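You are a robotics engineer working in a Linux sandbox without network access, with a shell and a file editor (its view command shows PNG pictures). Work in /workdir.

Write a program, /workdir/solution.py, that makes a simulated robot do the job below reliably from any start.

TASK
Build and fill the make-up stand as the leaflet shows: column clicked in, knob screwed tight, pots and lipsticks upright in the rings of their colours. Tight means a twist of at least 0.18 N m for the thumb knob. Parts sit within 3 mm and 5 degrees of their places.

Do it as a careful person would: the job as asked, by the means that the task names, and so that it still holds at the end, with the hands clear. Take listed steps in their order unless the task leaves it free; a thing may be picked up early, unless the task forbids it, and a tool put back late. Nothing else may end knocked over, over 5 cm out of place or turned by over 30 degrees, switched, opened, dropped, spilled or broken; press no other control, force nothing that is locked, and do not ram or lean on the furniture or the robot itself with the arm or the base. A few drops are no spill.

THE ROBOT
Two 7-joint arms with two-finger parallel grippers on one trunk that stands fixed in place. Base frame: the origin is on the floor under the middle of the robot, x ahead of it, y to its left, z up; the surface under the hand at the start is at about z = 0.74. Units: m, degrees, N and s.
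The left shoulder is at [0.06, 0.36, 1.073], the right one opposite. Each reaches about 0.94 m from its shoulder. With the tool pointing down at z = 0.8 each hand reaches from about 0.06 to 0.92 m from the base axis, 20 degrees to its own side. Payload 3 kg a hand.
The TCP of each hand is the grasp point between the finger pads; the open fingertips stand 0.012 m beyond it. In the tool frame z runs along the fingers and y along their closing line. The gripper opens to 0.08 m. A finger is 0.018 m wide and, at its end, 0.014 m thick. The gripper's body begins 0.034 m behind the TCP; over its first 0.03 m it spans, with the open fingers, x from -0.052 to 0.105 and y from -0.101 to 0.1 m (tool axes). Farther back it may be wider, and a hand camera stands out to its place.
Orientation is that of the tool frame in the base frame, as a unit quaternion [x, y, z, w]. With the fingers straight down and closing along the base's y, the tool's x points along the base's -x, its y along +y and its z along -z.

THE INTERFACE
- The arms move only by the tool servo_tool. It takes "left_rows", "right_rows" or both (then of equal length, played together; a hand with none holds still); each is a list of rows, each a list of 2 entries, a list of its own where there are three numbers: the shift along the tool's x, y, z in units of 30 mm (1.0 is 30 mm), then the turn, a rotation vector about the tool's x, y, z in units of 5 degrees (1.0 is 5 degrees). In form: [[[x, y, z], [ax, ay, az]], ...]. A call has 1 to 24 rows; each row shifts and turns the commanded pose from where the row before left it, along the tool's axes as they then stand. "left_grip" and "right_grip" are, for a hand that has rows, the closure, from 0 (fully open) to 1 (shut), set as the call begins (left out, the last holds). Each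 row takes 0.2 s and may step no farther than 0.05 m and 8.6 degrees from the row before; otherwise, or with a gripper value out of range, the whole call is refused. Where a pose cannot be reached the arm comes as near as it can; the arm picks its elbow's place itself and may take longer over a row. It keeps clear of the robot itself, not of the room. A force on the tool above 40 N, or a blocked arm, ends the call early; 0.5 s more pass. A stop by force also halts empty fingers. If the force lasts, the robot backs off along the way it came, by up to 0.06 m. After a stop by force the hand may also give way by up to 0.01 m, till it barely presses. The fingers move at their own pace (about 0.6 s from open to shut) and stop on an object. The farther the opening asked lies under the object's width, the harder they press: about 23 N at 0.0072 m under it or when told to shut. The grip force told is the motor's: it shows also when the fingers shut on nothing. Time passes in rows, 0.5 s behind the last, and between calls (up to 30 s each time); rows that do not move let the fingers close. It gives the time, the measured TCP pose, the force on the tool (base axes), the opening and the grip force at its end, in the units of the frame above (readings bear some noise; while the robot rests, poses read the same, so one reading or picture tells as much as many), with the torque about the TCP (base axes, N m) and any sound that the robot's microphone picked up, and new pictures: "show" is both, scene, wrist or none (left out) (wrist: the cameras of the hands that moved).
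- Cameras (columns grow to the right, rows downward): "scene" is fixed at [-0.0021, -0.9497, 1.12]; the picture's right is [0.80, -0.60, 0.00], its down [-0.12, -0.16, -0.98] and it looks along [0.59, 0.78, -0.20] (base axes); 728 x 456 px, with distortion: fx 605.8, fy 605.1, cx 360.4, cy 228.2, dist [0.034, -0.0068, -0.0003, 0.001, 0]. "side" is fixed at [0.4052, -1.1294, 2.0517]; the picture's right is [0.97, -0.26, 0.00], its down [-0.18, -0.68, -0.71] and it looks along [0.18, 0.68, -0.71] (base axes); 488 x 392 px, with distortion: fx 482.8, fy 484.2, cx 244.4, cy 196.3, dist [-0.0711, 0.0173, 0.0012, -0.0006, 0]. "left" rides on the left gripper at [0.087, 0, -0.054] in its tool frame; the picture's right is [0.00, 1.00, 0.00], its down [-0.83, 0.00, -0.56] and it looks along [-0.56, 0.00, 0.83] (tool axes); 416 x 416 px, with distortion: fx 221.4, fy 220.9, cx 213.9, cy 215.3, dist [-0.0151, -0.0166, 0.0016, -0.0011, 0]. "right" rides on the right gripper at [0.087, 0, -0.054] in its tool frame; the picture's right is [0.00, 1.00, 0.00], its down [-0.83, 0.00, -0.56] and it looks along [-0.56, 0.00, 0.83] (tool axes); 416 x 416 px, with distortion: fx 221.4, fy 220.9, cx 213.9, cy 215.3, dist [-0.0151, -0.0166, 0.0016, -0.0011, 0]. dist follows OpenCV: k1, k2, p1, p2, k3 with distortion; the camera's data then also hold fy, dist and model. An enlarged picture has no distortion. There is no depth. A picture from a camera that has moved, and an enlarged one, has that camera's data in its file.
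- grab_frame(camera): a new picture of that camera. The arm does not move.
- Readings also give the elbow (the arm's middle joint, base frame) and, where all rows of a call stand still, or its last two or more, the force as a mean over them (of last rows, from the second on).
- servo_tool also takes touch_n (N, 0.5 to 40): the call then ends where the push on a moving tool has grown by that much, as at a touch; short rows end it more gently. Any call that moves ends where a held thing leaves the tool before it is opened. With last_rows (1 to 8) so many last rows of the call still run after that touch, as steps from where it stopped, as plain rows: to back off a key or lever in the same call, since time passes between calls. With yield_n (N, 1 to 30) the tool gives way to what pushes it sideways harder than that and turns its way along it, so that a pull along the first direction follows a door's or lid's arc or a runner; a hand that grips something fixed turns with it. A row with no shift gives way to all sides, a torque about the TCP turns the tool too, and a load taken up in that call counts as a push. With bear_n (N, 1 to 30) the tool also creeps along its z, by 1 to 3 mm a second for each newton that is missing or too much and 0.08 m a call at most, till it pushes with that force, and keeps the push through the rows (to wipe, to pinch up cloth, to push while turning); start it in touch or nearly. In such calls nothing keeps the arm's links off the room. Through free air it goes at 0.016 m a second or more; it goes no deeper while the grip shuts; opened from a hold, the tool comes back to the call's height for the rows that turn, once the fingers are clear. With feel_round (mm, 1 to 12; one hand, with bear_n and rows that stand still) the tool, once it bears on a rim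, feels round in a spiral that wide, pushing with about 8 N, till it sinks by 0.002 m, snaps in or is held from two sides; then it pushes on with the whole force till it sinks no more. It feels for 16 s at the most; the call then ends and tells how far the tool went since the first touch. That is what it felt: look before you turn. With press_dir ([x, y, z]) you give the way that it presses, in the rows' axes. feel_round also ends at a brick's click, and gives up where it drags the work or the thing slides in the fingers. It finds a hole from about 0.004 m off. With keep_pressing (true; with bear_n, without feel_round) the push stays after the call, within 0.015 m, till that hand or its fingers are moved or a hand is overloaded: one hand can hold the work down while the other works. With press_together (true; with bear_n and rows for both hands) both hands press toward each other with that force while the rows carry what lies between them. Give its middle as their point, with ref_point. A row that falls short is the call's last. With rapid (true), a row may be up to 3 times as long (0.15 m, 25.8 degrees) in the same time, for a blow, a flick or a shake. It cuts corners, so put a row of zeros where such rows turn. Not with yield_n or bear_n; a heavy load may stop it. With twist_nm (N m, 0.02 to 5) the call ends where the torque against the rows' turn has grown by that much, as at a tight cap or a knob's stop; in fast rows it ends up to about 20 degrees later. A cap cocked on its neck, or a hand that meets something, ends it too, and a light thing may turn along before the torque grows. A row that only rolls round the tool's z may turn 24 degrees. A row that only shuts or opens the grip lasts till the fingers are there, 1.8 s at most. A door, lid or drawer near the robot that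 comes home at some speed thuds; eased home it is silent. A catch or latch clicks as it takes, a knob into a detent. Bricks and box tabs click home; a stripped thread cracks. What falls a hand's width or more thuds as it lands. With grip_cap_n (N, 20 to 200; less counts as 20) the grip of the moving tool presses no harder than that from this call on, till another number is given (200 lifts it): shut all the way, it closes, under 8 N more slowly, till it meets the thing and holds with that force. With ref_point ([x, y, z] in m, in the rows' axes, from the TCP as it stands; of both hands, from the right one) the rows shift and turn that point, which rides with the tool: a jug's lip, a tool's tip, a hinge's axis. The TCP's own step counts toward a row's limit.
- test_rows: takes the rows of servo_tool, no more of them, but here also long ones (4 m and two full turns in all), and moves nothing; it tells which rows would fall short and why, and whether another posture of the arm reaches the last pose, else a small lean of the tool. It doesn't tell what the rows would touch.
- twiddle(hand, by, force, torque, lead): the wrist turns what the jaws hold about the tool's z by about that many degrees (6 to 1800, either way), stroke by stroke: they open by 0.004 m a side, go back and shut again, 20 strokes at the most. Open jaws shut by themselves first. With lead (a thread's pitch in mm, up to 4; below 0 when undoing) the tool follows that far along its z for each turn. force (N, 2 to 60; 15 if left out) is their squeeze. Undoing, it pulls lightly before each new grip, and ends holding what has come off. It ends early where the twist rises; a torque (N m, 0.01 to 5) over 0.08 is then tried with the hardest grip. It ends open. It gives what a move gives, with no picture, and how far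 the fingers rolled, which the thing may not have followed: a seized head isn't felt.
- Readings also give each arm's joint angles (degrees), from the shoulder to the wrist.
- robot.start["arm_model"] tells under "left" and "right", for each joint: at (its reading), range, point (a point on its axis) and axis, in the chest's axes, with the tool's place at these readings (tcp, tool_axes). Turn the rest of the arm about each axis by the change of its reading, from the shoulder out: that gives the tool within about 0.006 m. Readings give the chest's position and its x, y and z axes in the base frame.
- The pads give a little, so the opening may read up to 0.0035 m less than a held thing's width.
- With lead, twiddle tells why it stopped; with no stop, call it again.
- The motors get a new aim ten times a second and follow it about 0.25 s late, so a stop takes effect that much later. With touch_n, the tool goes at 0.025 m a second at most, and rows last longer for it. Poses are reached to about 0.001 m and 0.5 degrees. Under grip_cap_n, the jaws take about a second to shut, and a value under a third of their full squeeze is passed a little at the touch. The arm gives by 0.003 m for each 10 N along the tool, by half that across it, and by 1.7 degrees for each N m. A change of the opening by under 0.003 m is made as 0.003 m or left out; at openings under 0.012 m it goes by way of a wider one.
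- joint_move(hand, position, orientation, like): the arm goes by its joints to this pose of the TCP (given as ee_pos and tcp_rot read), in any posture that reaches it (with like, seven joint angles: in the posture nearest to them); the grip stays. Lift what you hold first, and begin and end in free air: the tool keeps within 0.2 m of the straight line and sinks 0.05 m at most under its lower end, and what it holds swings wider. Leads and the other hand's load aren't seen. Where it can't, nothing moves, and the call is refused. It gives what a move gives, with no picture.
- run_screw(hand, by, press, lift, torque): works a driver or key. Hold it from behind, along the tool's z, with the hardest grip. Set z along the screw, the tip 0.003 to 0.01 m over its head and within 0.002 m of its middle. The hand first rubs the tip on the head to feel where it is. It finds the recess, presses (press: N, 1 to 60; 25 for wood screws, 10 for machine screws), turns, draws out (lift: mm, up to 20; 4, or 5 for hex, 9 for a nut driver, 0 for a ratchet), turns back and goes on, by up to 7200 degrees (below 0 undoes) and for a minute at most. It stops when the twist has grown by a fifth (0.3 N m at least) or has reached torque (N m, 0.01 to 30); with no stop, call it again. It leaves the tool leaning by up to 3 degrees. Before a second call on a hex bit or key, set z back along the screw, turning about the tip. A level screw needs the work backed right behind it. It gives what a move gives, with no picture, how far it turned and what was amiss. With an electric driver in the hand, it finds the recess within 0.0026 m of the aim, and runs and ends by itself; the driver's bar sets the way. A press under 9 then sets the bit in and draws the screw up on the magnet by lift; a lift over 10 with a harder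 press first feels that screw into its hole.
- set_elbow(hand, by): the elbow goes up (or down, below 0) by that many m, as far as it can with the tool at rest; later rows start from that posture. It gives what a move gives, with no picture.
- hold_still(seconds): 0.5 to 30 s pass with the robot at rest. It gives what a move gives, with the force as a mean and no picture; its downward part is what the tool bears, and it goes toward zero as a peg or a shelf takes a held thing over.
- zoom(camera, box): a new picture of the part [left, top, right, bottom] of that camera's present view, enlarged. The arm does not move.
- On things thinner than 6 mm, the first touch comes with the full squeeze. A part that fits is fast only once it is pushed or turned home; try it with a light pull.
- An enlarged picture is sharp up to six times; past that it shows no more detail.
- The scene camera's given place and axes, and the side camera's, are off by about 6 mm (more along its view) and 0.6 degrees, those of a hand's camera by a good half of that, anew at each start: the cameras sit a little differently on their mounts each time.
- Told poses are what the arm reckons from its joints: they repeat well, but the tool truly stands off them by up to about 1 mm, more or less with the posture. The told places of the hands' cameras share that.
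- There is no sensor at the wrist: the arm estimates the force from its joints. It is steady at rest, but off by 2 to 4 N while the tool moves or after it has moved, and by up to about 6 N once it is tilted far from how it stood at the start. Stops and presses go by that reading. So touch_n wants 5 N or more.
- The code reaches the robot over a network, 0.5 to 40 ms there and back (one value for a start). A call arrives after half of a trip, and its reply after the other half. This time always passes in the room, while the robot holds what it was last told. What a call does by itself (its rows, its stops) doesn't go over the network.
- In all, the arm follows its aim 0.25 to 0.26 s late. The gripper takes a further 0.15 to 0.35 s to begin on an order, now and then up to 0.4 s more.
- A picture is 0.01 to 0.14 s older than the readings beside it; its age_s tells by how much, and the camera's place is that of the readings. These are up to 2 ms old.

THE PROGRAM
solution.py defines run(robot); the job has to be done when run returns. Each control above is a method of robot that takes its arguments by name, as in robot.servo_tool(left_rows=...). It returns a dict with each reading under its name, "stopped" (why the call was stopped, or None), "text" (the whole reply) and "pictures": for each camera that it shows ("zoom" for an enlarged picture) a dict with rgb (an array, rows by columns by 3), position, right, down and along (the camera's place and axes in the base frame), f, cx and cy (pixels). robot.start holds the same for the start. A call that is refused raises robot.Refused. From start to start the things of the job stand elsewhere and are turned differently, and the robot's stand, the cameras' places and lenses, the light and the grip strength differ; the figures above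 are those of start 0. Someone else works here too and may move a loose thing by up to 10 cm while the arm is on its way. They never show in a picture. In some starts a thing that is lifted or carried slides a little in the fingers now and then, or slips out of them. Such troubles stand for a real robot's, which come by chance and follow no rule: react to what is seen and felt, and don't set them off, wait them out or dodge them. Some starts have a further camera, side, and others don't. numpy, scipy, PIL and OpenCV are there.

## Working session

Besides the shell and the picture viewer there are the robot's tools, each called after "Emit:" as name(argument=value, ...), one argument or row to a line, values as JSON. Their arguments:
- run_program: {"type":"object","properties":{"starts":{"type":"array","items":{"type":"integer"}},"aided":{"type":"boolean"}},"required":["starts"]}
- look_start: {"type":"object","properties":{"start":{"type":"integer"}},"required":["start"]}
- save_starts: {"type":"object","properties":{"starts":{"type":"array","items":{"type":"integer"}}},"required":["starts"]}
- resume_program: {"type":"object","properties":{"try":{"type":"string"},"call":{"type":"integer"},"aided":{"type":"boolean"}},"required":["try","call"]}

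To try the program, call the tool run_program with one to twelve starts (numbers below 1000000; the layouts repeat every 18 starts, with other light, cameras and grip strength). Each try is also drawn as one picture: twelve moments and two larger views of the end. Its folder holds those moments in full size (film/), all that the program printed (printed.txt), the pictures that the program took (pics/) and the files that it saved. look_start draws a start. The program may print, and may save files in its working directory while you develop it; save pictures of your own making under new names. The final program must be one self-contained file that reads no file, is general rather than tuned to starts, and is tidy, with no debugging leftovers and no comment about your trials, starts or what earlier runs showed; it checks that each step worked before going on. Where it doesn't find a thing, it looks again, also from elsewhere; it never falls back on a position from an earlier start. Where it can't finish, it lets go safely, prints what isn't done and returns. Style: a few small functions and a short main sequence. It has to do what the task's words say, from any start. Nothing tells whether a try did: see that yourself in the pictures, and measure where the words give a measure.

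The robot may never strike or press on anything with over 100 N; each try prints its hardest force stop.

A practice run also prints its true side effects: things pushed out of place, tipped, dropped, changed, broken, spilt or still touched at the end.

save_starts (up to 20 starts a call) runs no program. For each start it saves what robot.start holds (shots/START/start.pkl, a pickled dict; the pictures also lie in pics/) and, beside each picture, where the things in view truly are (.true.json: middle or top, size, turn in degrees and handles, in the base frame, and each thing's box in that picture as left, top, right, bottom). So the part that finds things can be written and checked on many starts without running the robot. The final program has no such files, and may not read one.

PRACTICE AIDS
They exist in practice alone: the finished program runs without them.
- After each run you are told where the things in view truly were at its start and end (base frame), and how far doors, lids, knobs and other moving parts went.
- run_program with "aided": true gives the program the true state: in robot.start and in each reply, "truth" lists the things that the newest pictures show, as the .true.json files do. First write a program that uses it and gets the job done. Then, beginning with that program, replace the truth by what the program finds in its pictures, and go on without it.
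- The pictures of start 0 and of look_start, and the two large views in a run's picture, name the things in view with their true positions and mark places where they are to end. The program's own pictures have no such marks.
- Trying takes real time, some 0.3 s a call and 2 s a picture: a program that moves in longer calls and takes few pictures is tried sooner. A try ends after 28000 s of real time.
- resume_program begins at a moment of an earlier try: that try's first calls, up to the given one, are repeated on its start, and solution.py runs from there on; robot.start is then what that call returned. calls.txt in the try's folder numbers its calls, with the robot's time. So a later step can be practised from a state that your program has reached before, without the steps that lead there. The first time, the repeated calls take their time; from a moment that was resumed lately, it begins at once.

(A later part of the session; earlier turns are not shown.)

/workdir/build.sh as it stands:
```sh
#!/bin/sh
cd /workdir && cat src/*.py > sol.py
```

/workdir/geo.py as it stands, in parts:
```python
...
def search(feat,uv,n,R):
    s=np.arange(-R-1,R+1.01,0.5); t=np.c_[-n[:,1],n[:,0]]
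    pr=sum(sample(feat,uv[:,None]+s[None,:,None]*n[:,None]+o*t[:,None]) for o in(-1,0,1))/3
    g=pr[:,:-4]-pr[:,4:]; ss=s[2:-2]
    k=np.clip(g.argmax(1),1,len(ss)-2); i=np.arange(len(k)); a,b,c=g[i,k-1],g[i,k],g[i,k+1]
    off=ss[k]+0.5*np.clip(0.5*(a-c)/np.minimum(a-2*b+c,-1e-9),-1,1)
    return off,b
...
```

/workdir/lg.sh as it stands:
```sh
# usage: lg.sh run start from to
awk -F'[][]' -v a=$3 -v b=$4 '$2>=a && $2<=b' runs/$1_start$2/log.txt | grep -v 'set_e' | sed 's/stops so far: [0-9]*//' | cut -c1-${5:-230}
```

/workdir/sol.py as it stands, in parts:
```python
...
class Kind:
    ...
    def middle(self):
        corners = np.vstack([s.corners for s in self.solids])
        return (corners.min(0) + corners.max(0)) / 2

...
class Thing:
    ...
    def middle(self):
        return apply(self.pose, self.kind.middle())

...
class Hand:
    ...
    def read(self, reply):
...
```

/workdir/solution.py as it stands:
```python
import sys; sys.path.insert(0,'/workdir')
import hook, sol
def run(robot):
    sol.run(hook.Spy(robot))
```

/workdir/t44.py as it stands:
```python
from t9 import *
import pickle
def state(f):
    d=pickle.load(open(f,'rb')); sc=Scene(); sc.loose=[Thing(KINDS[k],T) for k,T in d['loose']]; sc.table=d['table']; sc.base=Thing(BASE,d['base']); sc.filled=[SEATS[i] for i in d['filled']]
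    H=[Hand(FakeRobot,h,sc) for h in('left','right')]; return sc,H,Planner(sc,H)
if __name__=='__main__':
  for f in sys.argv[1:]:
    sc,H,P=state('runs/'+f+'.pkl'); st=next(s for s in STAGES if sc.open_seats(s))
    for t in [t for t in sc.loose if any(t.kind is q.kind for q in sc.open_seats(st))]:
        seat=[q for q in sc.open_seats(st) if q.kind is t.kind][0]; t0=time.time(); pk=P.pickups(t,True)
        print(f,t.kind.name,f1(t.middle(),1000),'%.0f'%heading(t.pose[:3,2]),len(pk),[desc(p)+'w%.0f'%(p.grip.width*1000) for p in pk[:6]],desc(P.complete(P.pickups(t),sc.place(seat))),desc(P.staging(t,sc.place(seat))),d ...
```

```bash
cd /workdir; sh lg.sh 041 277 350 380 190 | grep -v "survey seat"; echo; sh lg.sh 041 284 279 480 170 | grep -v "survey seat"; sed -n 20,24p hook.py | cut -c1-700
```

```text
[350] fit base m0.77 (-0.1 -0.2 -0.4) (-0.0 -0.0 -0.1) at (645.0 0.0 758.1) 
[350] seat divider m0.78 (0.1 -0.4 0.0) (-0.5 0.1 0.0) at (617.9 -44.7 758.0) 
[350] GRASP divider left cost 3.7 tilt 0 dir 98 cam -171 reach 0.551 at (686.7 469.8 810.0)
[353]    joint l  (619.2 -44.1 993.7) F (2.3 -0.2 -0.3) w16.1   [47.7, 30.9, -10.0, 87.1, -12.0, 65.3, 102.8]
[356] fit divider m0.84 (-0.1 -0.1 0.0) (0.0 0.0 0.6) at (686.5 469.6 747.0) 
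[359] lower -0.1 (-0.8 0.5) Fz -2
[364] fit base m0.86 (-0.9 2.7 0.5) (-0.0 0.0 -0.1) at (644.1 2.7 758.6) 
[368] held divider m0.71 (-0.0 0.0 0.3) (0.0 0.3 -0.1)  
[369] fit base m0.90 (0.4 -0.1 -0.3) (-0.0 0.0 0.1) at (644.6 2.7 758.3) 
[377] lower 7.9 (2.0 -0.8) Fz 0
[378] failed divider m0.00 (0.0 -0.0 0.0) (-0.0 -0.0 0.0)  
[378] TROUBLE the divider has shifted in the fingers elbow y 0.382

[279] fit base m0.57 (-0.5 -0.9 0.2) (-0.0 -0.0 -0.0) at (646.2 116.6 759.3) 
[279] seat divider m0.84 (0.5 -0.2 3.1) (-0.4 -0.6 0.0) at (676.2 159.2 762.6) #1 (m0 0.76)
[279] GRASP divider left cost 1.6 tilt 15 dir -6 cam 174 reach 0.494 at (673.8 448.9 803.1)
[282]    joint l  (675.3 156.1 991.3) F (0.1 -1.7 0.7) w16.1   [4.1, 25.5, 12.1, 95.4, 11.3, 66.0, -114.9]
[285] fit divider m0.80 (-0.1 -0.2 0.0) (-0.0 0.0 0.4) at (673.7 448.7 747.1) 
[288] lower 0.3 (-0.0 0.3) Fz -0
[290]    servo l  (673.3 448.8 856.0) F (-1.6 -1.7 -1.8) w0.0 the held thing left the tool 
[290] TROUBLE the divider has slipped out of the fingers elbow y 0.658
[317] SURVEY 13 loose 7 filled; down: []
[317] GRASP divider left cost 3.1 tilt 15 dir -6 cam 174 reach 0.490 at (672.0 443.0 810.0)
[320] fit divider m0.60 (0.1 0.9 0.0) (0.0 -0.0 -0.9) at (672.2 443.9 747.0) 
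[323] lower -0.3 (-0.1 -0.1) Fz 0
[328] fit base m0.78 (0.6 -0.7 -0.8) (-0.0 -0.0 -0.0) at (644.9 112.7 758.6) 
[332] held divider m0.66 (-0.0 -0.3 0.8) (-0.1 -0.0 0.3)  
[333] fit base m0.76 (-0.0 0.2 0.4) (-0.0 -0.0 -0.0) at (644.9 112.9 759.0) 
[341] lower -0.7 (0.0 -0.2) Fz -0
[345] fit base m0.77 (0.3 0.3 -0.6) (-0.0 -0.0 0.2) at (645.3 113.2 758.4) 
[345] seat divider m0.78 (-0.2 -0.2 -0.0) (-0.2 0.3 0.0) at (616.2 69.7 758.2) 
[345] GRASP divider left cost 3.7 tilt 5 dir 72 cam 174 reach 0.583 at (689.4 615.9 817.1)
[348]    joint l  (618.2 71.5 995.9) F (-0.7 -1.1 -2.6) w16.1   [39.3, 17.8, -8.7, 107.4, -17.7, 55.1, 97.5]
[351] fit divider m0.62 (-8.0 1.3 -0.0) (-0.0 0.0 1.4) at (683.0 622.2 754.3) 
[354] lower 0.5 (-0.3 0.1) Fz -1
[357] held divider m0.40 (-2.5 -0.2 -4.2) (0.1 -5.7 -0.3)  #6 (m0 0.31)
[360] fit base m0.75 (-1.1 2.0 0.6) (-0.0 0.0 0.1) at (644.2 115.2 759.0) 
[364] held divider m0.58 (-0.7 0.0 13.4) (-0.2 0.2 -0.1)  #3 (m0 0.37)
[365] fit base m0.75 (0.5 0.8 -0.2) (-0.0 0.0 0.1) at (644.7 115.9 758.8) 
[373] lower 3.5 (0.1 -0.3) Fz -1
[374] failed divider m0.00 (0.0 -0.0 0.0) (0.0 -0.0 -0.0)  
[374] TROUBLE the divider has shifted in the fingers elbow y 0.658
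[378] lower 15.3 (0.5 -0.7) Fz -0
[401]    joint r  (660.2 -11.0 1050.1) F (-1.0 1.1 0.2) w80.0   [30.5, 27.0, -0.5, 83.9, 0.5, 68.7, 29.7]
[406] SURVEY 12 loose 8 filled; down: []
[406] GRASP divider left cost 6.9 tilt 15 dir -6 cam 174 reach 0.559 at (690.6 622.5 810.0)
[410]    joint l  (590.7 554.2 993.9) F (-0.4 -2.7 -0.5) w15.6   [-10.4, 4.9, -10.5, 126.8, 7.1, 40.9, -29.6]
[412] fit divider m0.64 (0.1 1.8 -0.0) (0.0 -0.0 0.7) at (690.7 624.3 747.0) 
[415] lower 0.6 (-0.2 0.6) Fz 0
[421] fit base m0.65 (3.1 0.6 0.1) (0.0 -0.0 -0.4) at (647.8 114.2 759.3) 
[425] held divider m0.62 (0.3 -0.1 0.2) (-0.1 0.2 -0.0)  
[426] fit base m0.59 (0.1 0.5 -0.1) (-0.0 0.0 -0.3) at (647.9 114.7 759.2) 
[434] lower 0.8 (0.7 -0.5) Fz 0
[438] fit base m0.64 (-0.4 -0.2 -0.3) (0.0 -0.0 0.5) at (647.5 114.6 758.9) 
[438] seat divider m0.76 (0.2 -0.1 5.6) (-0.1 0.2 -0.0) at (691.0 85.6 764.3) #1 (m0 0.66)
[438] TROUBLE the divider is not in its seat elbow y 0.658
[446]    joint l  (688.0 86.3 994.3) F (-0.2 -1.7 -0.8) w80.0   [11.9, 43.0, 19.8, 65.8, -15.1, 90.8, -183.2]
[468] SURVEY 11 loose 9 filled; down: []
[468] GRASP deck left cost 1.1 tilt 10 dir 24 cam -156 reach 0.677 at (821.8 569.2 772.0)
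[472]    joint l  (671.3 525.9 992.4) F (-0.7 -1.3 -0.7) w43.9   [-14.4, 16.4, -0.8, 110.2, 0.5, 47.7, -1.1]
[474] fit deck m0.77 (0.9 0.6 0.2) (0.0 -0.0 -0.2) at (822.6 569.7 747.2) 
[477] lower 0.4 (-0.6 -0.8) Fz 0
            txt=' '.join(l for l in extra if not l.startswith(('stopped','stops so far'))); st=rep['stopped'] or ''; touch='changed by as much' in st
            st='touch' if touch else re.sub(r'stopped in row \d+ \(\w+ hand\): |; the commanded.*','',st)
            if n!='servo_tool' or (st and not touch) or txt or set(o)-{'touch_n',h+'_grip'}: log('  ',n[:5],h[0],' '.join('%s=%s'%(a[:5],b) for a,b in o.items() if a not in('hand','press_dir','position','orientation','like')),f1(rep[h+'_ee_pos'],1000),'F',f1(rep[h+'_force']),'w%.1f'%(1000*rep[h+'_grip_width']),st[:200],txt[:500],*([rep[h+'_joint angles']] if 'leant' in txt or n=='joint_move' else []))
            return rep
        return call
```

```bash
cd /workdir; sh lg.sh 041 283 121 200 200 | grep -v "survey seat"; echo; sh lg.sh 041 281 120 160 170 | grep -E "SURVEY|GRASP"; sh lg.sh 041 282 382 420 170 | grep -E "SURVEY|GRASP"; cat > t61.py <<'E'
from t44 import *
import glob
for d,a,name in (('041_start281',109,'pink pot'),('041_start282',374,'knob'),('041_start283',110,'column')):
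    fs=[f for f in sorted(glob.glob('runs/%s/state_*.pkl'%d)) if int(f[-7:-4])>=a][:2]
    for f in fs:
        sc,H,P=state(f); print(f[-20:],[f1(t.middle(),1000) for t in sc.loose if t.kind.name==name])
E
python3 t61.py
```

```text
[121] TROUBLE the fingers missed the column elbow y 0.395
[128]    joint r  (635.3 220.2 993.6) F (-0.4 -2.3 -2.0) w12.0   [71.1, 46.4, -30.7, 78.7, -24.7, 33.8, -108.0]
[131]    joint r  (568.7 -28.7 996.0) F (-1.0 -1.7 -1.9) w12.0   [62.9, 20.6, -25.0, 105.5, -20.9, 64.8, -64.7]
[134]    joint r  (499.5 -278.7 1024.3) F (0.4 -0.1 -1.5) w12.0   [4.5, -8.7, 8.0, 134.0, -5.7, 64.4, -32.6]
[157] SURVEY 20 loose 0 filled; down: [('column', '(735.0 165.6 757.1)')]
[157] GRASP column left cost 7.7 tilt 0 dir -2 cam 169 reach 0.638 at (749.7 162.7 761.1)
[161] fit column m0.56 (-1.7 0.1 0.1) (-0.0 -0.0 -0.3) at (790.2 154.5 757.2) 
[164] lower -0.2 (0.0 -0.3) Fz -0
[165]    servo l left_=1.0 (748.0 163.4 760.7) F (-0.1 0.2 -0.2) w34.0 the force on the tool passed its limit at 48 N (the readings are from after the stop) 
[169] lower -5.3 (-0.6 0.2) Fz 0
[172] GRASP column left cost 6.2 tilt 48 dir 20 cam 20 reach 0.609 at (763.6 166.8 760.3)
[177] fit column m0.59 (-1.9 -0.8 0.1) (0.0 -0.0 -0.1) at (838.5 193.9 757.1) 
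[180] lower 0.2 (0.5 -0.1) Fz -1
[183] held column m0.66 (1.0 0.0 -0.4) (0.5 0.2 -0.5)  
[187] fit base m0.87 (-0.5 0.5 -0.7) (-0.0 -0.0 0.7) at (644.9 18.5 758.3) 
[191] held column m0.78 (-0.2 -0.1 0.5) (-0.1 -0.1 -0.0)  
[192] fit base m0.82 (0.3 0.1 -0.5) (-0.0 0.0 -0.0) at (645.2 18.6 757.9) 
[196] lower 0.1 (0.2 -0.0) Fz 1
[197] lower 0.0 (0.0 -0.1) Fz -0
[198]    servo l touch=26 (643.5 19.8 838.8) F (-0.4 -0.1 21.0) w34.0  heard: snap
[198] lower -1.5 (0.7 0.3) Fz 21

[153] SURVEY 18 loose 2 filled; down: []
[153] GRASP pink pot right cost 3.9 tilt 0 dir 156 cam -90 reach 0.653 at (772.1 -180.6 776.0)
[410] SURVEY 10 loose 10 filled; down: []
[410] GRASP knob left cost 6.0 tilt 0 dir -124 cam -180 reach 0.664 at (803.0 297.8 773.0)
art281/state_109.pkl ['(928.1 -248.6 758.0)', '(812.1 -88.8 765.0)']
art281/state_153.pkl ['(772.1 -180.6 765.0)', '(928.1 -248.1 758.0)']
art282/state_374.pkl ['(782.6 246.5 764.0)']
art282/state_410.pkl ['(803.0 297.8 764.0)']
art283/state_110.pkl ['(655.8 219.5 757.2)']
art283/state_157.pkl ['(735.0 165.6 757.1)']
```

```bash
cd /workdir; for f in $(grep -l "passed its limit" runs/0[234]*/log.txt); do grep -B4 "passed its limit" $f | grep -E "GRASP|NUDGE|passed" | sed "s#^#${f:5:12} #; s/the force on the tool passed its limit//; s/(the readings.*//" | cut -c1-170; done; ls runs/0[234]*/log.txt | wc -l
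```

```text
020_start135 [695]    servo l  (564.5 22.6 894.6) F (-0.3 0.6 1.7) w3.9  at 58 N 
020_start143 [928] GRASP divider left cost 18.5 tilt 15 dir -77 cam 103 reach 0.540 at (659.6 478.3 763.9)
020_start143 [936]    servo l left_=1.0 (656.1 480.1 768.6) F (1.0 1.3 1.5) w14.4  at 40 N 
033_start255 [71] GRASP column left cost 19.8 tilt 20 dir -32 cam 148 reach 0.711 at (901.8 342.7 768.3)
033_start255 [84]    servo l touch=7 (618.3 172.6 769.0) F (-0.6 -0.4 1.9) w33.7  at 40 N 
041_start283 [157] GRASP column left cost 7.7 tilt 0 dir -2 cam 169 reach 0.638 at (749.7 162.7 761.1)
041_start283 [165]    servo l left_=1.0 (748.0 163.4 760.7) F (-0.1 0.2 -0.2) w34.0  at 48 N 
92
```

```bash
cd /workdir; cat src/a_geometry.py | sed -n 1,118p; python3 - <<'E'
import ast,re
s=open('/workdir/sol.py').read(); t=ast.parse(s)
names=set()
for n in ast.walk(t):
    if isinstance(n,(ast.FunctionDef,ast.ClassDef)): names.add(n.name)
    if isinstance(n,(ast.Import,ast.ImportFrom)): names|={a.asname or a.name for a in n.names}
    if isinstance(n,ast.Name) and isinstance(n.ctx,ast.Store): names.add(n.id)
    if isinstance(n,ast.Attribute) and isinstance(n.ctx,ast.Store): names.add(n.attr)
print('used once:',[n for n in names if len(re.findall(r'\b'+n+r'\b',s))<2])
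print('longest lines',sorted(len(l) for l in s.split('\n'))[-8:])
print('longest functions',sorted((n.end_lineno-n.lineno+1,n.name) for n in ast.walk(t) if isinstance(n,ast.FunctionDef))[-6:])
print([l.strip() for l in s.split('\n') if re.search(r'#|"""',l) and re.search(r'\b(start \d|tri(al|ed)s?|run \d|debug|earlier|layout)\b',l,re.I)])
E
```

```text
"""Builds and fills the make-up stand: column, pots, dividers, deck, knob, lipsticks.

Every part is a set of coloured convex solids. The same solids serve to find the part in
the hand cameras' pictures, to measure its pose by its outline, and to keep the hand clear.
Lengths are in metres, except in the part drawings, which are in millimetres.
"""
from collections import Counter
from contextlib import contextmanager, suppress
from copy import copy
from dataclasses import dataclass, field, replace
from functools import cache
from itertools import product

import cv2
import numpy as np
from numpy.linalg import inv, norm
from scipy.ndimage import maximum_filter
from scipy.spatial import ConvexHull, KDTree
from scipy.spatial.transform import Rotation

MM = 0.001
TABLE, TRAY = 0.740, 0.747
OPEN = 0.08
SEEN = 0.3                                         # the least share of an outline that counts as seen
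LIKELY, SURE = 0.52, 0.9                           # the merits from which a find counts, and needs no second thought


class Trouble(Exception):
    """A step did not work; the scene has to be looked at again."""


# ---------------------------------------------------------------- geometry

def pose(at=(0, 0, 0), yaw=0, pitch=0, roll=0):
    T = np.eye(4)
    T[:3, :3] = Rotation.from_euler('ZYX', [yaw, pitch, roll], degrees=True).as_matrix()
    T[:3, 3] = at
    return T


def apply(T, points):
    return points @ T[:3, :3].T + T[:3, 3]


def spun(count):
    return np.array([pose(yaw=360 * k / count) for k in range(count)])


def raised(T, by):
    return pose((0, 0, by)) @ T


def heading(v):
    return np.degrees(np.arctan2(v[..., 1], v[..., 0]))


def polar(radius, angle, z=0):
    return np.array([radius * np.cos(np.radians(angle)), radius * np.sin(np.radians(angle)), z])


def turn_of(T):
    return Rotation.from_matrix(T[:3, :3]).as_rotvec(degrees=True)


def unit(v):
    return v / (norm(v, axis=-1, keepdims=True) + 1e-12)


def wrapped(angle):
    return (angle + 180) % 360 - 180


def between(start, end, share):
    """A pose on the straight line and the shortest turn."""
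    T = pose(start[:3, 3] * (1 - share) + end[:3, 3] * share)
    T[:3, :3] = start[:3, :3] @ Rotation.from_rotvec(share * turn_of(inv(start) @ end), degrees=True).as_matrix()
    return T


def steps_between(start, end, step, turn=5):
    count = int(max(norm(end[:3, 3] - start[:3, 3]) / step, norm(turn_of(inv(start) @ end)) / turn)) + 1
    return [between(start, end, k / count) for k in range(1, count + 1)]


def box(xs, ys, zs):
    return np.array(list(product(xs, ys, zs))) * MM


def lathe(*profile, at=(0, 0, 0), sides=40):
    return np.array([polar(r, a * 360 / sides, z) + at for r, z in profile for a in range(sides)]) * MM


def slab(x, y, bevel, *heights):
    return np.vstack([box((-x + dx, x - dx), (-y + dy, y - dy), heights)
                      for dx, dy in ((bevel, 0), (0, bevel))])


class Solid:
    """A convex shape of one colour. Flat and hollow ones hide nothing."""

    def __init__(self, corners, colour=None, hides=True):
        self.corners, self.colour, self.planes = corners, colour, None
        if hides:
            self.planes = np.unique(ConvexHull(corners).equations.round(6), axis=0)

    def depth_outside(self, points):
        return (points @ self.planes[:, :3].T + self.planes[:, 3]).max(-1)

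    def blocks(self, eye, points):
        """Which of the lines of sight from the eye to the points pass through the solid."""
        start = self.planes[:, :3] @ eye + self.planes[:, 3] + 0.2 * MM
        slope = (points - eye) @ self.planes[:, :3].T + 1e-12
        enter = np.where(slope < 0, -start / slope, 0).max(1)
        leave = np.where(slope > 0, -start / slope, 1).min(1)
        return enter < np.minimum(leave, 0.995)


used once: ['run']
longest lines [130, 130, 131, 132, 132, 133, 135, 138]
longest functions [(20, 'restage'), (21, 'draw_base'), (21, 'fill'), (25, 'staging'), (27, 'insert'), (37, 'fit')]
[]
```

```bash
cd /workdir; grep -nE '#|"""' src/c_vision.py | cut -c1-170; sed -n '/def frees/,$p' src/e_scene.py | head -20
```

```text
1:# ---------------------------------------------------------------- seeing
4:COLOURS = {                                        # ranges of hue, saturation and brightness
21:    """An undistorted picture with its camera's pose and the things known to stand in the way."""
30:        """How well each pixel suits a colour, from 0 to 1."""
44:        """The gains that make the white things neutral and give the table its usual brightness."""
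60:        """Like colour, but without what the things and the bare table account for."""
68:        """Which points are in the picture and not hidden, except by that solid of that thing."""
80:        """Visible points of a solid's outline, with their outward normals in the picture."""
99:        """Pixels along each normal to the edge at which the colour ends, and that edge's strength."""
118:    """Moves a group of things as one until their outlines lie on the edges in the views.
122:    """
157:    """How clearly the views show the band or stud where the thing's pose says it is."""
172:    """How much of a thing's colour the views show where it should be."""
179:    """Fits a thing that keeps its lean and height, also in the poses that look much the same, and keeps the best."""
192:    """The table seen from above, merged from several views into maps of colour at any height."""
211:        """The same survey, blind to these things."""
222:        """For each cell, how well the views agree that this colour is there at this height."""
251:        """The likeliest poses of a kind of part that rests in that way and at that height, with their scores."""
    def frees(self, thing, moved, T):
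        """Whether a hand could take a part once that, or another thing, were moved to a pose."""
        with moved.put(T):
            return bool(self.pickups(thing, rough=True))

    def strokes(self, tools, shift, before, after):
        """Yields the best of (cost, tool pose) pairs for a shift of the shut fingers, if any: shift, hand and pose."""
        best = np.inf, None
        for hand, (cost, tool) in product(self.hands, tools):
            if cost + hand.strain(tool) < best[0]:
                cost += before.best_place(hand, pose()[None], tool, 0)[0] + after.best_place(hand, shift[None], tool, 0)[0]
                best = min(best, (cost, (shift, hand, tool)), key=lambda pair: pair[0])
        yield from filter(None, best[1:])

    def shoves(self, thing):
        """Yields strokes that push the stand over free table, so that a hand can take a part beside it."""
        scene, base, room = self.scene, self.scene.base, self.scene.room(self.scene.base, self.scene.table)
        bearings = (90, -90, 60, -60) if scene.filled and not self.pickups(thing, rough=True) else ()
        for distance, bearing in product((0.055, 0.085, 0.115, 0.145), bearings):
            shifts = np.array([pose(polar(step, bearing)) for step in np.arange(distance, 0.02, -0.015)])
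```

```bash
cd /workdir; ./build.sh; cp sol.py solution.py; cmp solution.py runs/040_start276/solution.py && echo "same file as in run 040"; ls runs | grep -cE "start(28[5-9]|29[0-4])$"
```

```text
same file as in run 040
0
```

Emit:
run_program(
  starts=[285,286,287,288,289,290,291,292,293,294],
)

```text
start 285: the program ran to its end; ended at 1202 s after 630 calls; force stops 0; side effects: none; picture: runs/042_start285/film.png
truly, at the start (base frame, m): stand base middle [0.785, 0.071, 0.759], turned 45.0 degrees; pink balm pot middle [0.749, -0.116, 0.765], turned 36.0 degrees; green balm pot middle [0.927, -0.151, 0.758], turned 103.0 degrees; pink balm pot middle [0.832, -0.285, 0.765], turned -74.0 degrees; green balm pot middle [0.777, -0.218, 0.765], turned -12.0 degrees; bamboo divider middle [0.698, 0.512, 0.782], turned -18.0 degrees; bamboo divider middle [0.68, 0.457, 0.782], turned -18.0 degrees; bamboo divider middle [0.662, 0.402, 0.782], turned -18.0 degrees; bamboo divider middle [0.644, 0.347, 0.782], turned -18.0 degrees; upper deck middle [0.824, 0.427, 0.762], turned -83.0 degrees; red-cased lipstick middle [0.711, -0.255, 0.783], turned 10.0 degrees; purple-cased lipstick middle [0.582, -0.278, 0.776], turned -65.0 degrees; orange-cased lipstick middle [0.748, -0.314, 0.783], turned -133.0 degrees; red-cased lipstick middle [0.922, -0.305, 0.776], turned 15.0 degrees; purple-cased lipstick middle [0.654, -0.167, 0.783], turned 131.0 degrees; orange-cased lipstick middle [0.581, -0.228, 0.776], turned 157.0 degrees
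truly, at the end (base frame, m): stand base middle [0.65, 0.016, 0.759], turned 57.0 degrees; pink balm pot middle [0.639, 0.072, 0.776], turned 167.0 degrees; green balm pot middle [0.706, 0.029, 0.776], turned 25.0 degrees; pink balm pot middle [0.661, -0.04, 0.776], turned -166.0 degrees; green balm pot middle [0.594, 0.005, 0.776], turned 59.0 degrees; bamboo divider middle [0.678, 0.059, 0.793], turned -123.0 degrees; bamboo divider middle [0.622, -0.026, 0.793], turned 56.0 degrees; bamboo divider middle [0.693, -0.011, 0.793], turned -33.0 degrees; bamboo divider middle [0.607, 0.044, 0.793], turned -33.0 degrees; upper deck middle [0.65, 0.016, 0.858], turned -123.0 degrees; red-cased lipstick middle [0.623, -0.026, 0.886], turned 108.0 degrees; purple-cased lipstick middle [0.628, 0.06, 0.886], turned -143.0 degrees; orange-cased lipstick middle [0.699, 0.013, 0.886], turned -105.0 degrees; red-cased lipstick middle [0.676, 0.057, 0.886], turned 11.0 degrees; purple-cased lipstick middle [0.673, -0.027, 0.886], turned 68.0 degrees; orange-cased lipstick middle [0.601, 0.018, 0.886], turned 154.0 degrees
Looking again: the fingers missed the green pot.
Looking again: the red lipstick has slipped out of the fingers.
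The stand is built and filled.

start 286: the program ran to its end; ended at 1007 s after 522 calls; force stops 0; side effects: none; picture: runs/042_start286/film.png
truly, at the start (base frame, m): stand base middle [0.796, 0.011, 0.759], turned -7.0 degrees; pink balm pot middle [0.741, -0.21, 0.765], turned 141.0 degrees; green balm pot middle [0.845, -0.256, 0.765], turned 140.0 degrees; pink balm pot middle [0.832, -0.335, 0.765], turned -74.0 degrees; green balm pot middle [0.767, -0.341, 0.765], turned 174.0 degrees; bamboo divider middle [0.687, 0.458, 0.782], turned 12.0 degrees; bamboo divider middle [0.7, 0.402, 0.782], turned 12.0 degrees; bamboo divider middle [0.712, 0.345, 0.782], turned 12.0 degrees; bamboo divider middle [0.724, 0.288, 0.782], turned 12.0 degrees; upper deck middle [0.829, 0.449, 0.762], turned -78.0 degrees; red-cased lipstick middle [0.66, -0.231, 0.783], turned -22.0 degrees; purple-cased lipstick middle [0.573, -0.337, 0.776], turned -132.0 degrees; orange-cased lipstick middle [0.641, -0.169, 0.783], turned 7.0 degrees; red-cased lipstick middle [0.896, -0.34, 0.776], turned 60.0 degrees; purple-cased lipstick middle [0.644, -0.361, 0.783], turned 139.0 degrees; orange-cased lipstick middle [0.619, -0.272, 0.783], turned -93.0 degrees
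truly, at the end (base frame, m): stand base middle [0.647, 0.002, 0.759], turned -35.0 degrees; pink balm pot middle [0.703, 0.011, 0.776], turned -44.0 degrees; green balm pot middle [0.637, 0.058, 0.776], turned 106.0 degrees; pink balm pot middle [0.59, -0.008, 0.776], turned -48.0 degrees; green balm pot middle [0.656, -0.055, 0.776], turned 49.0 degrees; bamboo divider middle [0.676, 0.043, 0.793], turned -125.0 degrees; bamboo divider middle [0.618, -0.041, 0.793], turned 55.0 degrees; bamboo divider middle [0.604, 0.03, 0.793], turned -35.0 degrees; bamboo divider middle [0.688, -0.028, 0.793], turned -35.0 degrees; upper deck middle [0.646, 0.001, 0.858], turned -34.0 degrees; red-cased lipstick middle [0.606, 0.029, 0.886], turned 78.0 degrees; purple-cased lipstick middle [0.69, 0.023, 0.886], turned 43.0 degrees; orange-cased lipstick middle [0.65, 0.05, 0.886], turned 32.0 degrees; red-cased lipstick middle [0.687, -0.027, 0.886], turned -125.0 degrees; purple-cased lipstick middle [0.603, -0.02, 0.886], turned -165.0 degrees; orange-cased lipstick middle [0.643, -0.048, 0.886], turned 23.0 degrees
The stand is built and filled.

start 287: the program ran to its end; ended at 1427 s after 702 calls; force stops 0; side effects: none; picture: runs/042_start287/film.png
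truly, at the start (base frame, m): stand base middle [0.705, 0.072, 0.759], turned -117.0 degrees; pink balm pot middle [0.78, -0.135, 0.765], turned -120.0 degrees; green balm pot middle [0.896, -0.061, 0.758], turned -56.0 degrees; pink balm pot middle [0.896, -0.305, 0.758], turned 125.0 degrees; green balm pot middle [0.824, -0.202, 0.765], turned 91.0 degrees; bamboo divider middle [0.683, 0.518, 0.782], turned 5.0 degrees; bamboo divider middle [0.688, 0.46, 0.782], turned 5.0 degrees; bamboo divider middle [0.693, 0.402, 0.782], turned 5.0 degrees; bamboo divider middle [0.698, 0.344, 0.782], turned 5.0 degrees; upper deck middle [0.822, 0.49, 0.762], turned -85.0 degrees; red-cased lipstick middle [0.773, -0.2, 0.783], turned 156.0 degrees; purple-cased lipstick middle [0.801, -0.31, 0.783], turned 148.0 degrees; orange-cased lipstick middle [0.626, -0.278, 0.783], turned -175.0 degrees; red-cased lipstick middle [0.58, -0.297, 0.776], turned -121.0 degrees; purple-cased lipstick middle [0.635, -0.181, 0.783], turned -125.0 degrees; orange-cased lipstick middle [0.571, -0.152, 0.776], turned 41.0 degrees
truly, at the end (base frame, m): stand base middle [0.636, 0.012, 0.759], turned -119.0 degrees; pink balm pot middle [0.619, 0.066, 0.776], turned -164.0 degrees; green balm pot middle [0.69, 0.028, 0.776], turned 65.0 degrees; pink balm pot middle [0.652, -0.043, 0.776], turned -84.0 degrees; green balm pot middle [0.581, -0.004, 0.776], turned -133.0 degrees; bamboo divider middle [0.681, -0.013, 0.793], turned 151.0 degrees; bamboo divider middle [0.611, -0.033, 0.793], turned 61.0 degrees; bamboo divider middle [0.66, 0.057, 0.793], turned -119.0 degrees; bamboo divider middle [0.591, 0.036, 0.793], turned -29.0 degrees; upper deck middle [0.636, 0.011,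 0.858], turned -119.0 degrees; red-cased lipstick middle [0.659, 0.054, 0.886], turned -143.0 degrees; purple-cased lipstick middle [0.611, 0.053, 0.886], turned -77.0 degrees; orange-cased lipstick middle [0.587, 0.01, 0.886], turned 23.0 degrees; red-cased lipstick middle [0.612, -0.032, 0.886], turned -66.0 degrees; purple-cased lipstick middle [0.661, -0.031, 0.886], turned -33.0 degrees; orange-cased lipstick middle [0.684, 0.012, 0.886], turned 27.0 degrees
Looking again: the column is not where it was.
Looking again: the column is not where it was.
Looking again: the orange lipstick is not in its seat.
The stand is built and filled.

start 288: the program ran to its end; ended at 1014 s after 518 calls; force stops 1, the hardest at 43 N; side effects: none; picture: runs/042_start288/film.png
truly, at the start (base frame, m): stand base middle [0.762, 0.107, 0.759], turned -173.0 degrees; pink balm pot middle [0.772, -0.184, 0.765], turned -20.0 degrees; green balm pot middle [0.861, -0.066, 0.758], turned 52.0 degrees; pink balm pot middle [0.928, -0.285, 0.758], turned -140.0 degrees; green balm pot middle [0.759, -0.305, 0.765], turned 122.0 degrees; bamboo divider middle [0.681, 0.499, 0.782], turned 5.0 degrees; bamboo divider middle [0.687, 0.442, 0.782], turned 5.0 degrees; bamboo divider middle [0.692, 0.384, 0.782], turned 5.0 degrees; bamboo divider middle [0.698, 0.326, 0.782], turned 5.0 degrees; upper deck middle [0.82, 0.473, 0.762], turned -85.0 degrees; red-cased lipstick middle [0.713, -0.176, 0.783], turned -159.0 degrees; purple-cased lipstick middle [0.582, -0.174, 0.776], turned -23.0 degrees; orange-cased lipstick middle [0.772, -0.122, 0.783], turned 71.0 degrees; red-cased lipstick middle [0.585, -0.225, 0.776], turned -112.0 degrees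; purple-cased lipstick middle [0.574, -0.135, 0.776], turned -162.0 degrees; orange-cased lipstick middle [0.824, -0.237, 0.783], turned -19.0 degrees
truly, at the end (base frame, m): stand base middle [0.647, 0.02, 0.759], turned 141.0 degrees; pink balm pot middle [0.704, 0.025, 0.776], turned 3.0 degrees; green balm pot middle [0.653, -0.037, 0.776], turned 81.0 degrees; pink balm pot middle [0.591, 0.013, 0.776], turned -118.0 degrees; green balm pot middle [0.642, 0.076, 0.776], turned -173.0 degrees; bamboo divider middle [0.616, -0.02, 0.793], turned 51.0 degrees; bamboo divider middle [0.687, -0.012, 0.793], turned 141.0 degrees; bamboo divider middle [0.607, 0.051, 0.793], turned -39.0 degrees; bamboo divider middle [0.679, 0.059, 0.793], turned -129.0 degrees; upper deck middle [0.647, 0.02, 0.858], turned -38.0 degrees; red-cased lipstick middle [0.686, -0.01, 0.886], turned 163.0 degrees; purple-cased lipstick middle [0.601, 0.001, 0.886], turned 13.0 degrees; orange-cased lipstick middle [0.654, 0.068, 0.886], turned -23.0 degrees; red-cased lipstick middle [0.609, 0.051, 0.886], turned 180.0 degrees; purple-cased lipstick middle [0.693, 0.037, 0.886], turned -65.0 degrees; orange-cased lipstick middle [0.64, -0.029, 0.886], turned 63.0 degrees
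The stand is built and filled.

start 289: the program ran to its end; ended at 1205 s after 602 calls; force stops 0; side effects: none; picture: runs/042_start289/film.png
truly, at the start (base frame, m): stand base middle [0.783, 0.086, 0.759], turned 155.0 degrees; pink balm pot middle [0.753, -0.145, 0.765], turned 117.0 degrees; green balm pot middle [0.917, -0.125, 0.758], turned 18.0 degrees; pink balm pot middle [0.828, -0.284, 0.765], turned -75.0 degrees; green balm pot middle [0.763, -0.272, 0.765], turned 11.0 degrees; bamboo divider middle [0.63, 0.496, 0.782], turned 7.0 degrees; bamboo divider middle [0.637, 0.439, 0.782], turned 7.0 degrees; bamboo divider middle [0.644, 0.381, 0.782], turned 7.0 degrees; bamboo divider middle [0.65, 0.323, 0.782], turned 7.0 degrees; upper deck middle [0.769, 0.474, 0.762], turned -83.0 degrees; red-cased lipstick middle [0.637, -0.232, 0.783], turned -166.0 degrees; purple-cased lipstick middle [0.67, -0.118, 0.783], turned -170.0 degrees; orange-cased lipstick middle [0.701, -0.277, 0.783], turned -91.0 degrees; red-cased lipstick middle [0.815, -0.15, 0.783], turned -55.0 degrees; purple-cased lipstick middle [0.684, -0.17, 0.783], turned 91.0 degrees; orange-cased lipstick middle [0.575, -0.233, 0.776], turned 175.0 degrees
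truly, at the end (base frame, m): stand base middle [0.637, 0.022, 0.759], turned 152.0 degrees; pink balm pot middle [0.583, 0.006, 0.776], turned 134.0 degrees; green balm pot middle [0.653, -0.033, 0.776], turned 124.0 degrees; pink balm pot middle [0.691, 0.038, 0.776], turned -77.0 degrees; green balm pot middle [0.622, 0.076, 0.776], turned 178.0 degrees; bamboo divider middle [0.662, 0.066, 0.793], turned -118.0 degrees; bamboo divider middle [0.683, -0.003, 0.793], turned 152.0 degrees; bamboo divider middle [0.593, 0.046, 0.793], turned -28.0 degrees; bamboo divider middle [0.613, -0.023, 0.793], turned 62.0 degrees; upper deck middle [0.637, 0.021, 0.858], turned -28.0 degrees; red-cased lipstick middle [0.594, 0.044, 0.886], turned -16.0 degrees; purple-cased lipstick middle [0.68, 0.047, 0.886], turned -62.0 degrees; orange-cased lipstick middle [0.636, 0.069, 0.886], turned 1.0 degrees; red-cased lipstick middle [0.681, -0.002, 0.886], turned 82.0 degrees; purple-cased lipstick middle [0.596, -0.006, 0.886], turned 95.0 degrees; orange-cased lipstick middle [0.64, -0.028, 0.886], turned -64.0 degrees
The stand is built and filled.

start 290: the program ran to its end; ended at 795 s after 414 calls; force stops 0; side effects: none; picture: runs/042_start290/film.png
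truly, at the start (base frame, m): stand base middle [0.77, 0.121, 0.759], turned 125.0 degrees; pink balm pot middle [0.788, -0.122, 0.765], turned -89.0 degrees; green balm pot middle [0.929, -0.202, 0.758], turned 124.0 degrees; pink balm pot middle [0.93, -0.284, 0.758], turned -25.0 degrees; green balm pot middle [0.803, -0.212, 0.765], turned 77.0 degrees; bamboo divider middle [0.698, 0.514, 0.782], turned 2.0 degrees; bamboo divider middle [0.7, 0.456, 0.782], turned 2.0 degrees; bamboo divider middle [0.702, 0.398, 0.782], turned 2.0 degrees; bamboo divider middle [0.704, 0.34, 0.782], turned 2.0 degrees; upper deck middle [0.835, 0.48, 0.762], turned -88.0 degrees; red-cased lipstick middle [0.572, -0.179, 0.776], turned 75.0 degrees; purple-cased lipstick middle [0.582, -0.262, 0.776], turned -112.0 degrees; orange-cased lipstick middle [0.688, -0.175, 0.783], turned -88.0 degrees; red-cased lipstick middle [0.638, -0.256, 0.783], turned 177.0 degrees; purple-cased lipstick middle [0.671, -0.127, 0.783], turned 7.0 degrees; orange-cased lipstick middle [0.587, -0.136, 0.776], turned 9.0 degrees
truly, at the end (base frame, m): stand base middle [0.651, 0.016, 0.759], turned 148.0 degrees; pink balm pot middle [0.596, 0.004, 0.776], turned -107.0 degrees; green balm pot middle [0.663, -0.04, 0.776], turned -118.0 degrees; pink balm pot middle [0.997, -0.277, 0.758], turned -24.0 degrees; green balm pot middle [0.639, 0.072, 0.776], turned -151.0 degrees; bamboo divider middle [0.698, 0.514, 0.782], turned 2.0 degrees; bamboo divider middle [0.7, 0.456, 0.782], turned 2.0 degrees; bamboo divider middle [0.702, 0.398, 0.782], turned 2.0 degrees; bamboo divider middle [0.704, 0.34, 0.782], turned 2.0 degrees; upper deck middle [0.835, 0.48, 0.762], turned -88.0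 degrees; red-cased lipstick middle [0.572, -0.179, 0.776], turned 75.0 degrees; purple-cased lipstick middle [0.582, -0.262, 0.776], turned -112.0 degrees; orange-cased lipstick middle [0.688, -0.175, 0.783], turned -88.0 degrees; red-cased lipstick middle [0.638, -0.256, 0.783], turned 177.0 degrees; purple-cased lipstick middle [0.671, -0.127, 0.783], turned 7.0 degrees; orange-cased lipstick middle [0.587, -0.136, 0.776], turned 9.0 degrees
Looking again: the fingers missed the pink pot.
Looking again: the pink pot stays out of reach.
Looking again: the pink pot stays out of reach.
Looking again: the pink pot stays out of reach.
Looking again: the pink pot stays out of reach.
Looking again: the pink pot stays out of reach.
Looking again: the pink pot stays out of reach.
Looking again: the pink pot stays out of reach.
Looking again: the pink pot stays out of reach.
Looking again: the pink pot stays out of reach.
Not done: pink pot, divider, divider, divider, divider, deck, knob, red lipstick, purple lipstick, orange lipstick, red lipstick, purple lipstick, orange lipstick.

start 291: the program ran to its end; ended at 1178 s after 585 calls; force stops 0; side effects: none; picture: runs/042_start291/film.png
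truly, at the start (base frame, m): stand base middle [0.712, 0.108, 0.759], turned 54.0 degrees; pink balm pot middle [0.748, -0.116, 0.765], turned -146.0 degrees; green balm pot middle [0.923, -0.143, 0.758], turned 77.0 degrees; pink balm pot middle [0.832, -0.285, 0.765], turned -74.0 degrees; green balm pot middle [0.811, -0.21, 0.765], turned -144.0 degrees; bamboo divider middle [0.632, 0.487, 0.782], turned -2.0 degrees; bamboo divider middle [0.63, 0.429, 0.782], turned -2.0 degrees; bamboo divider middle [0.628, 0.371, 0.782], turned -2.0 degrees; bamboo divider middle [0.627, 0.313, 0.782], turned -2.0 degrees; upper deck middle [0.767, 0.444, 0.762], turned -92.0 degrees; red-cased lipstick middle [0.585, -0.192, 0.776], turned 51.0 degrees; purple-cased lipstick middle [0.59, -0.144, 0.776], turned 165.0 degrees; orange-cased lipstick middle [0.705, -0.28, 0.783], turned -90.0 degrees; red-cased lipstick middle [0.58, -0.245, 0.776], turned -159.0 degrees; purple-cased lipstick middle [0.897, -0.288, 0.776], turned 87.0 degrees; orange-cased lipstick middle [0.77, -0.296, 0.783], turned 121.0 degrees
truly, at the end (base frame, m): stand base middle [0.636, 0.014, 0.759], turned 50.0 degrees; pink balm pot middle [0.632, 0.07, 0.776], turned -22.0 degrees; green balm pot middle [0.58, 0.008, 0.776], turned 53.0 degrees; pink balm pot middle [0.641, -0.043, 0.776], turned -174.0 degrees; green balm pot middle [0.693, 0.018, 0.776], turned 161.0 degrees; bamboo divider middle [0.669, 0.053, 0.793], turned -130.0 degrees; bamboo divider middle [0.597, 0.046, 0.793], turned -40.0 degrees; bamboo divider middle [0.603, -0.026, 0.793], turned 50.0 degrees; bamboo divider middle [0.675, -0.019, 0.793], turned -40.0 degrees; upper deck middle [0.636, 0.013, 0.858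], turned -130.0 degrees; red-cased lipstick middle [0.667, 0.052, 0.886], turned 58.0 degrees; purple-cased lipstick middle [0.652, -0.032, 0.886], turned 80.0 degrees; orange-cased lipstick middle [0.684, 0.006, 0.886], turned -99.0 degrees; red-cased lipstick middle [0.604, -0.025, 0.886], turned -138.0 degrees; purple-cased lipstick middle [0.619, 0.06, 0.886], turned 36.0 degrees; orange-cased lipstick middle [0.587, 0.022, 0.886], turned 83.0 degrees
The stand is built and filled.

start 292: the program ran to its end; ended at 1099 s after 567 calls; force stops 0; side effects: none; picture: runs/042_start292/film.png
truly, at the start (base frame, m): stand base middle [0.756, 0.163, 0.759], turned -1.0 degrees; pink balm pot middle [0.78, -0.085, 0.765], turned -120.0 degrees; green balm pot middle [0.926, -0.22, 0.758], turned 152.0 degrees; pink balm pot middle [0.832, -0.235, 0.765], turned -74.0 degrees; green balm pot middle [0.805, -0.158, 0.765], turned 139.0 degrees; bamboo divider middle [0.652, 0.546, 0.782], turned 0.0 degrees; bamboo divider middle [0.653, 0.488, 0.782], turned 0.0 degrees; bamboo divider middle [0.653, 0.43, 0.782], turned 0.0 degrees; bamboo divider middle [0.653, 0.372, 0.782], turned 0.0 degrees; upper deck middle [0.789, 0.508, 0.762], turned -90.0 degrees; red-cased lipstick middle [0.763, -0.249, 0.783], turned -98.0 degrees; purple-cased lipstick middle [0.671, -0.099, 0.783], turned -145.0 degrees; orange-cased lipstick middle [0.573, -0.232, 0.776], turned 41.0 degrees; red-cased lipstick middle [0.621, -0.22, 0.783], turned -93.0 degrees; purple-cased lipstick middle [0.572, -0.114, 0.776], turned 40.0 degrees; orange-cased lipstick middle [0.716, -0.208, 0.783], turned -149.0 degrees
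truly, at the end (base frame, m): stand base middle [0.645, 0.065, 0.759], turned -31.0 degrees; pink balm pot middle [0.591, 0.051, 0.776], turned 0.0 degrees; green balm pot middle [0.66, 0.01, 0.776], turned -104.0 degrees; pink balm pot middle [0.7, 0.079, 0.776], turned -74.0 degrees; green balm pot middle [0.631, 0.119, 0.776], turned 123.0 degrees; bamboo divider middle [0.671, 0.108, 0.793], turned -121.0 degrees; bamboo divider middle [0.619, 0.021, 0.793], turned 59.0 degrees; bamboo divider middle [0.601, 0.09, 0.793], turned -31.0 degrees; bamboo divider middle [0.689, 0.039, 0.793], turned 149.0 degrees; upper deck middle [0.646, 0.064, 0.858], turned 149.0 degrees; red-cased lipstick middle [0.604, 0.09, 0.886], turned 51.0 degrees; purple-cased lipstick middle [0.603, 0.041, 0.886], turned 108.0 degrees; orange-cased lipstick middle [0.647, 0.113, 0.886], turned -51.0 degrees; red-cased lipstick middle [0.688, 0.039, 0.886], turned 55.0 degrees; purple-cased lipstick middle [0.689, 0.088, 0.886], turned -111.0 degrees; orange-cased lipstick middle [0.644, 0.015, 0.886], turned -58.0 degrees
The stand is built and filled.

start 293: the program ran to its end; ended at 966 s after 511 calls; force stops 0; side effects: none; picture: runs/042_start293/film.png
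truly, at the start (base frame, m): stand base middle [0.71, 0.038, 0.759], turned -48.0 degrees; pink balm pot middle [0.816, -0.195, 0.765], turned -20.0 degrees; green balm pot middle [0.904, -0.258, 0.758], turned -1.0 degrees; pink balm pot middle [0.819, -0.342, 0.765], turned -146.0 degrees; green balm pot middle [0.578, -0.249, 0.758], turned 153.0 degrees; bamboo divider middle [0.662, 0.437, 0.782], turned 0.0 degrees; bamboo divider middle [0.662, 0.379, 0.782], turned 0.0 degrees; bamboo divider middle [0.662, 0.321, 0.782], turned 0.0 degrees; bamboo divider middle [0.662, 0.263, 0.782], turned 0.0 degrees; upper deck middle [0.798, 0.398, 0.762], turned -90.0 degrees; red-cased lipstick middle [0.645, -0.227, 0.783], turned -41.0 degrees; purple-cased lipstick middle [0.66, -0.297, 0.783], turned 10.0 degrees; orange-cased lipstick middle [0.815, -0.286, 0.783], turned -27.0 degrees; red-cased lipstick middle [0.765, -0.264, 0.783], turned 145.0 degrees; purple-cased lipstick middle [0.627, -0.365, 0.783], turned 139.0 degrees; orange-cased lipstick middle [0.76, -0.306, 0.783], turned 69.0 degrees
truly, at the end (base frame, m): stand base middle [0.64, -0.004, 0.759], turned -37.0 degrees; pink balm pot middle [0.695, 0.004, 0.776], turned -12.0 degrees; green balm pot middle [0.647, -0.061, 0.776], turned 126.0 degrees; pink balm pot middle [0.582, -0.012, 0.776], turned 132.0 degrees; green balm pot middle [0.632, 0.052, 0.776], turned -64.0 degrees; bamboo divider middle [0.682, -0.036, 0.793], turned -37.0 degrees; bamboo divider middle [0.608, -0.045, 0.793], turned 53.0 degrees; bamboo divider middle [0.599, 0.027, 0.793], turned -37.0 degrees; bamboo divider middle [0.67, 0.036, 0.793], turned -127.0 degrees; upper deck middle [0.639, -0.005, 0.858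], turned -37.0 degrees; red-cased lipstick middle [0.6, 0.025, 0.886], turned -79.0 degrees; purple-cased lipstick middle [0.685, 0.014, 0.886], turned 49.0 degrees; orange-cased lipstick middle [0.645, 0.044, 0.886], turned -35.0 degrees; red-cased lipstick middle [0.678, -0.034, 0.886], turned 1.0 degrees; purple-cased lipstick middle [0.594, -0.023, 0.886], turned -173.0 degrees; orange-cased lipstick middle [0.633, -0.054, 0.886], turned 152.0 degrees
The stand is built and filled.

start 294: the program ran to its end; ended at 1025 s after 523 calls; force stops 0; side effects: none; picture: runs/042_start294/film.png
truly, at the start (base frame, m): stand base middle [0.707, 0.004, 0.759], turned 133.0 degrees; pink balm pot middle [0.82, -0.254, 0.765], turned 101.0 degrees; green balm pot middle [0.912, -0.284, 0.758], turned -93.0 degrees; pink balm pot middle [0.832, -0.385, 0.765], turned -74.0 degrees; green balm pot middle [0.741, -0.331, 0.765], turned -124.0 degrees; bamboo divider middle [0.64, 0.411, 0.782], turned -1.0 degrees; bamboo divider middle [0.639, 0.353, 0.782], turned -1.0 degrees; bamboo divider middle [0.638, 0.295, 0.782], turned -1.0 degrees; bamboo divider middle [0.637, 0.237, 0.782], turned -1.0 degrees; upper deck middle [0.775, 0.369, 0.762], turned -91.0 degrees; red-cased lipstick middle [0.589, -0.234, 0.776], turned -171.0 degrees; purple-cased lipstick middle [0.684, -0.281, 0.783], turned -105.0 degrees; orange-cased lipstick middle [0.57, -0.326, 0.776], turned -24.0 degrees; red-cased lipstick middle [0.587, -0.377, 0.776], turned -14.0 degrees; purple-cased lipstick middle [0.705, -0.24, 0.783], turned -90.0 degrees; orange-cased lipstick middle [0.725, -0.392, 0.783], turned 41.0 degrees
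truly, at the end (base frame, m): stand base middle [0.646, -0.003, 0.759], turned 146.0 degrees; pink balm pot middle [0.702, 0.008, 0.776], turned 127.0 degrees; green balm pot middle [0.656, -0.06, 0.776], turned -8.0 degrees; pink balm pot middle [0.59, -0.014, 0.776], turned 42.0 degrees; green balm pot middle [0.635, 0.053, 0.776], turned -97.0 degrees; bamboo divider middle [0.689, -0.032, 0.793], turned -34.0 degrees; bamboo divider middle [0.675, 0.039, 0.793], turned -124.0 degrees; bamboo divider middle [0.603, 0.026, 0.793], turned -34.0 degrees; bamboo divider middle [0.617, -0.045, 0.793], turned 56.0 degrees; upper deck middle [0.646, -0.003, 0.858], turned -34.0 degrees; red-cased lipstick middle [0.606, 0.024, 0.886], turned -23.0 degrees; purple-cased lipstick middle [0.602, -0.025, 0.886], turned -79.0 degrees; orange-cased lipstick middle [0.65, 0.045, 0.886], turned 61.0 degrees; red-cased lipstick middle [0.687, -0.031, 0.886], turned 70.0 degrees; purple-cased lipstick middle [0.69, 0.018, 0.886], turned -35.0 degrees; orange-cased lipstick middle [0.643, -0.053, 0.886], turned 126.0 degrees
The stand is built and filled.
```

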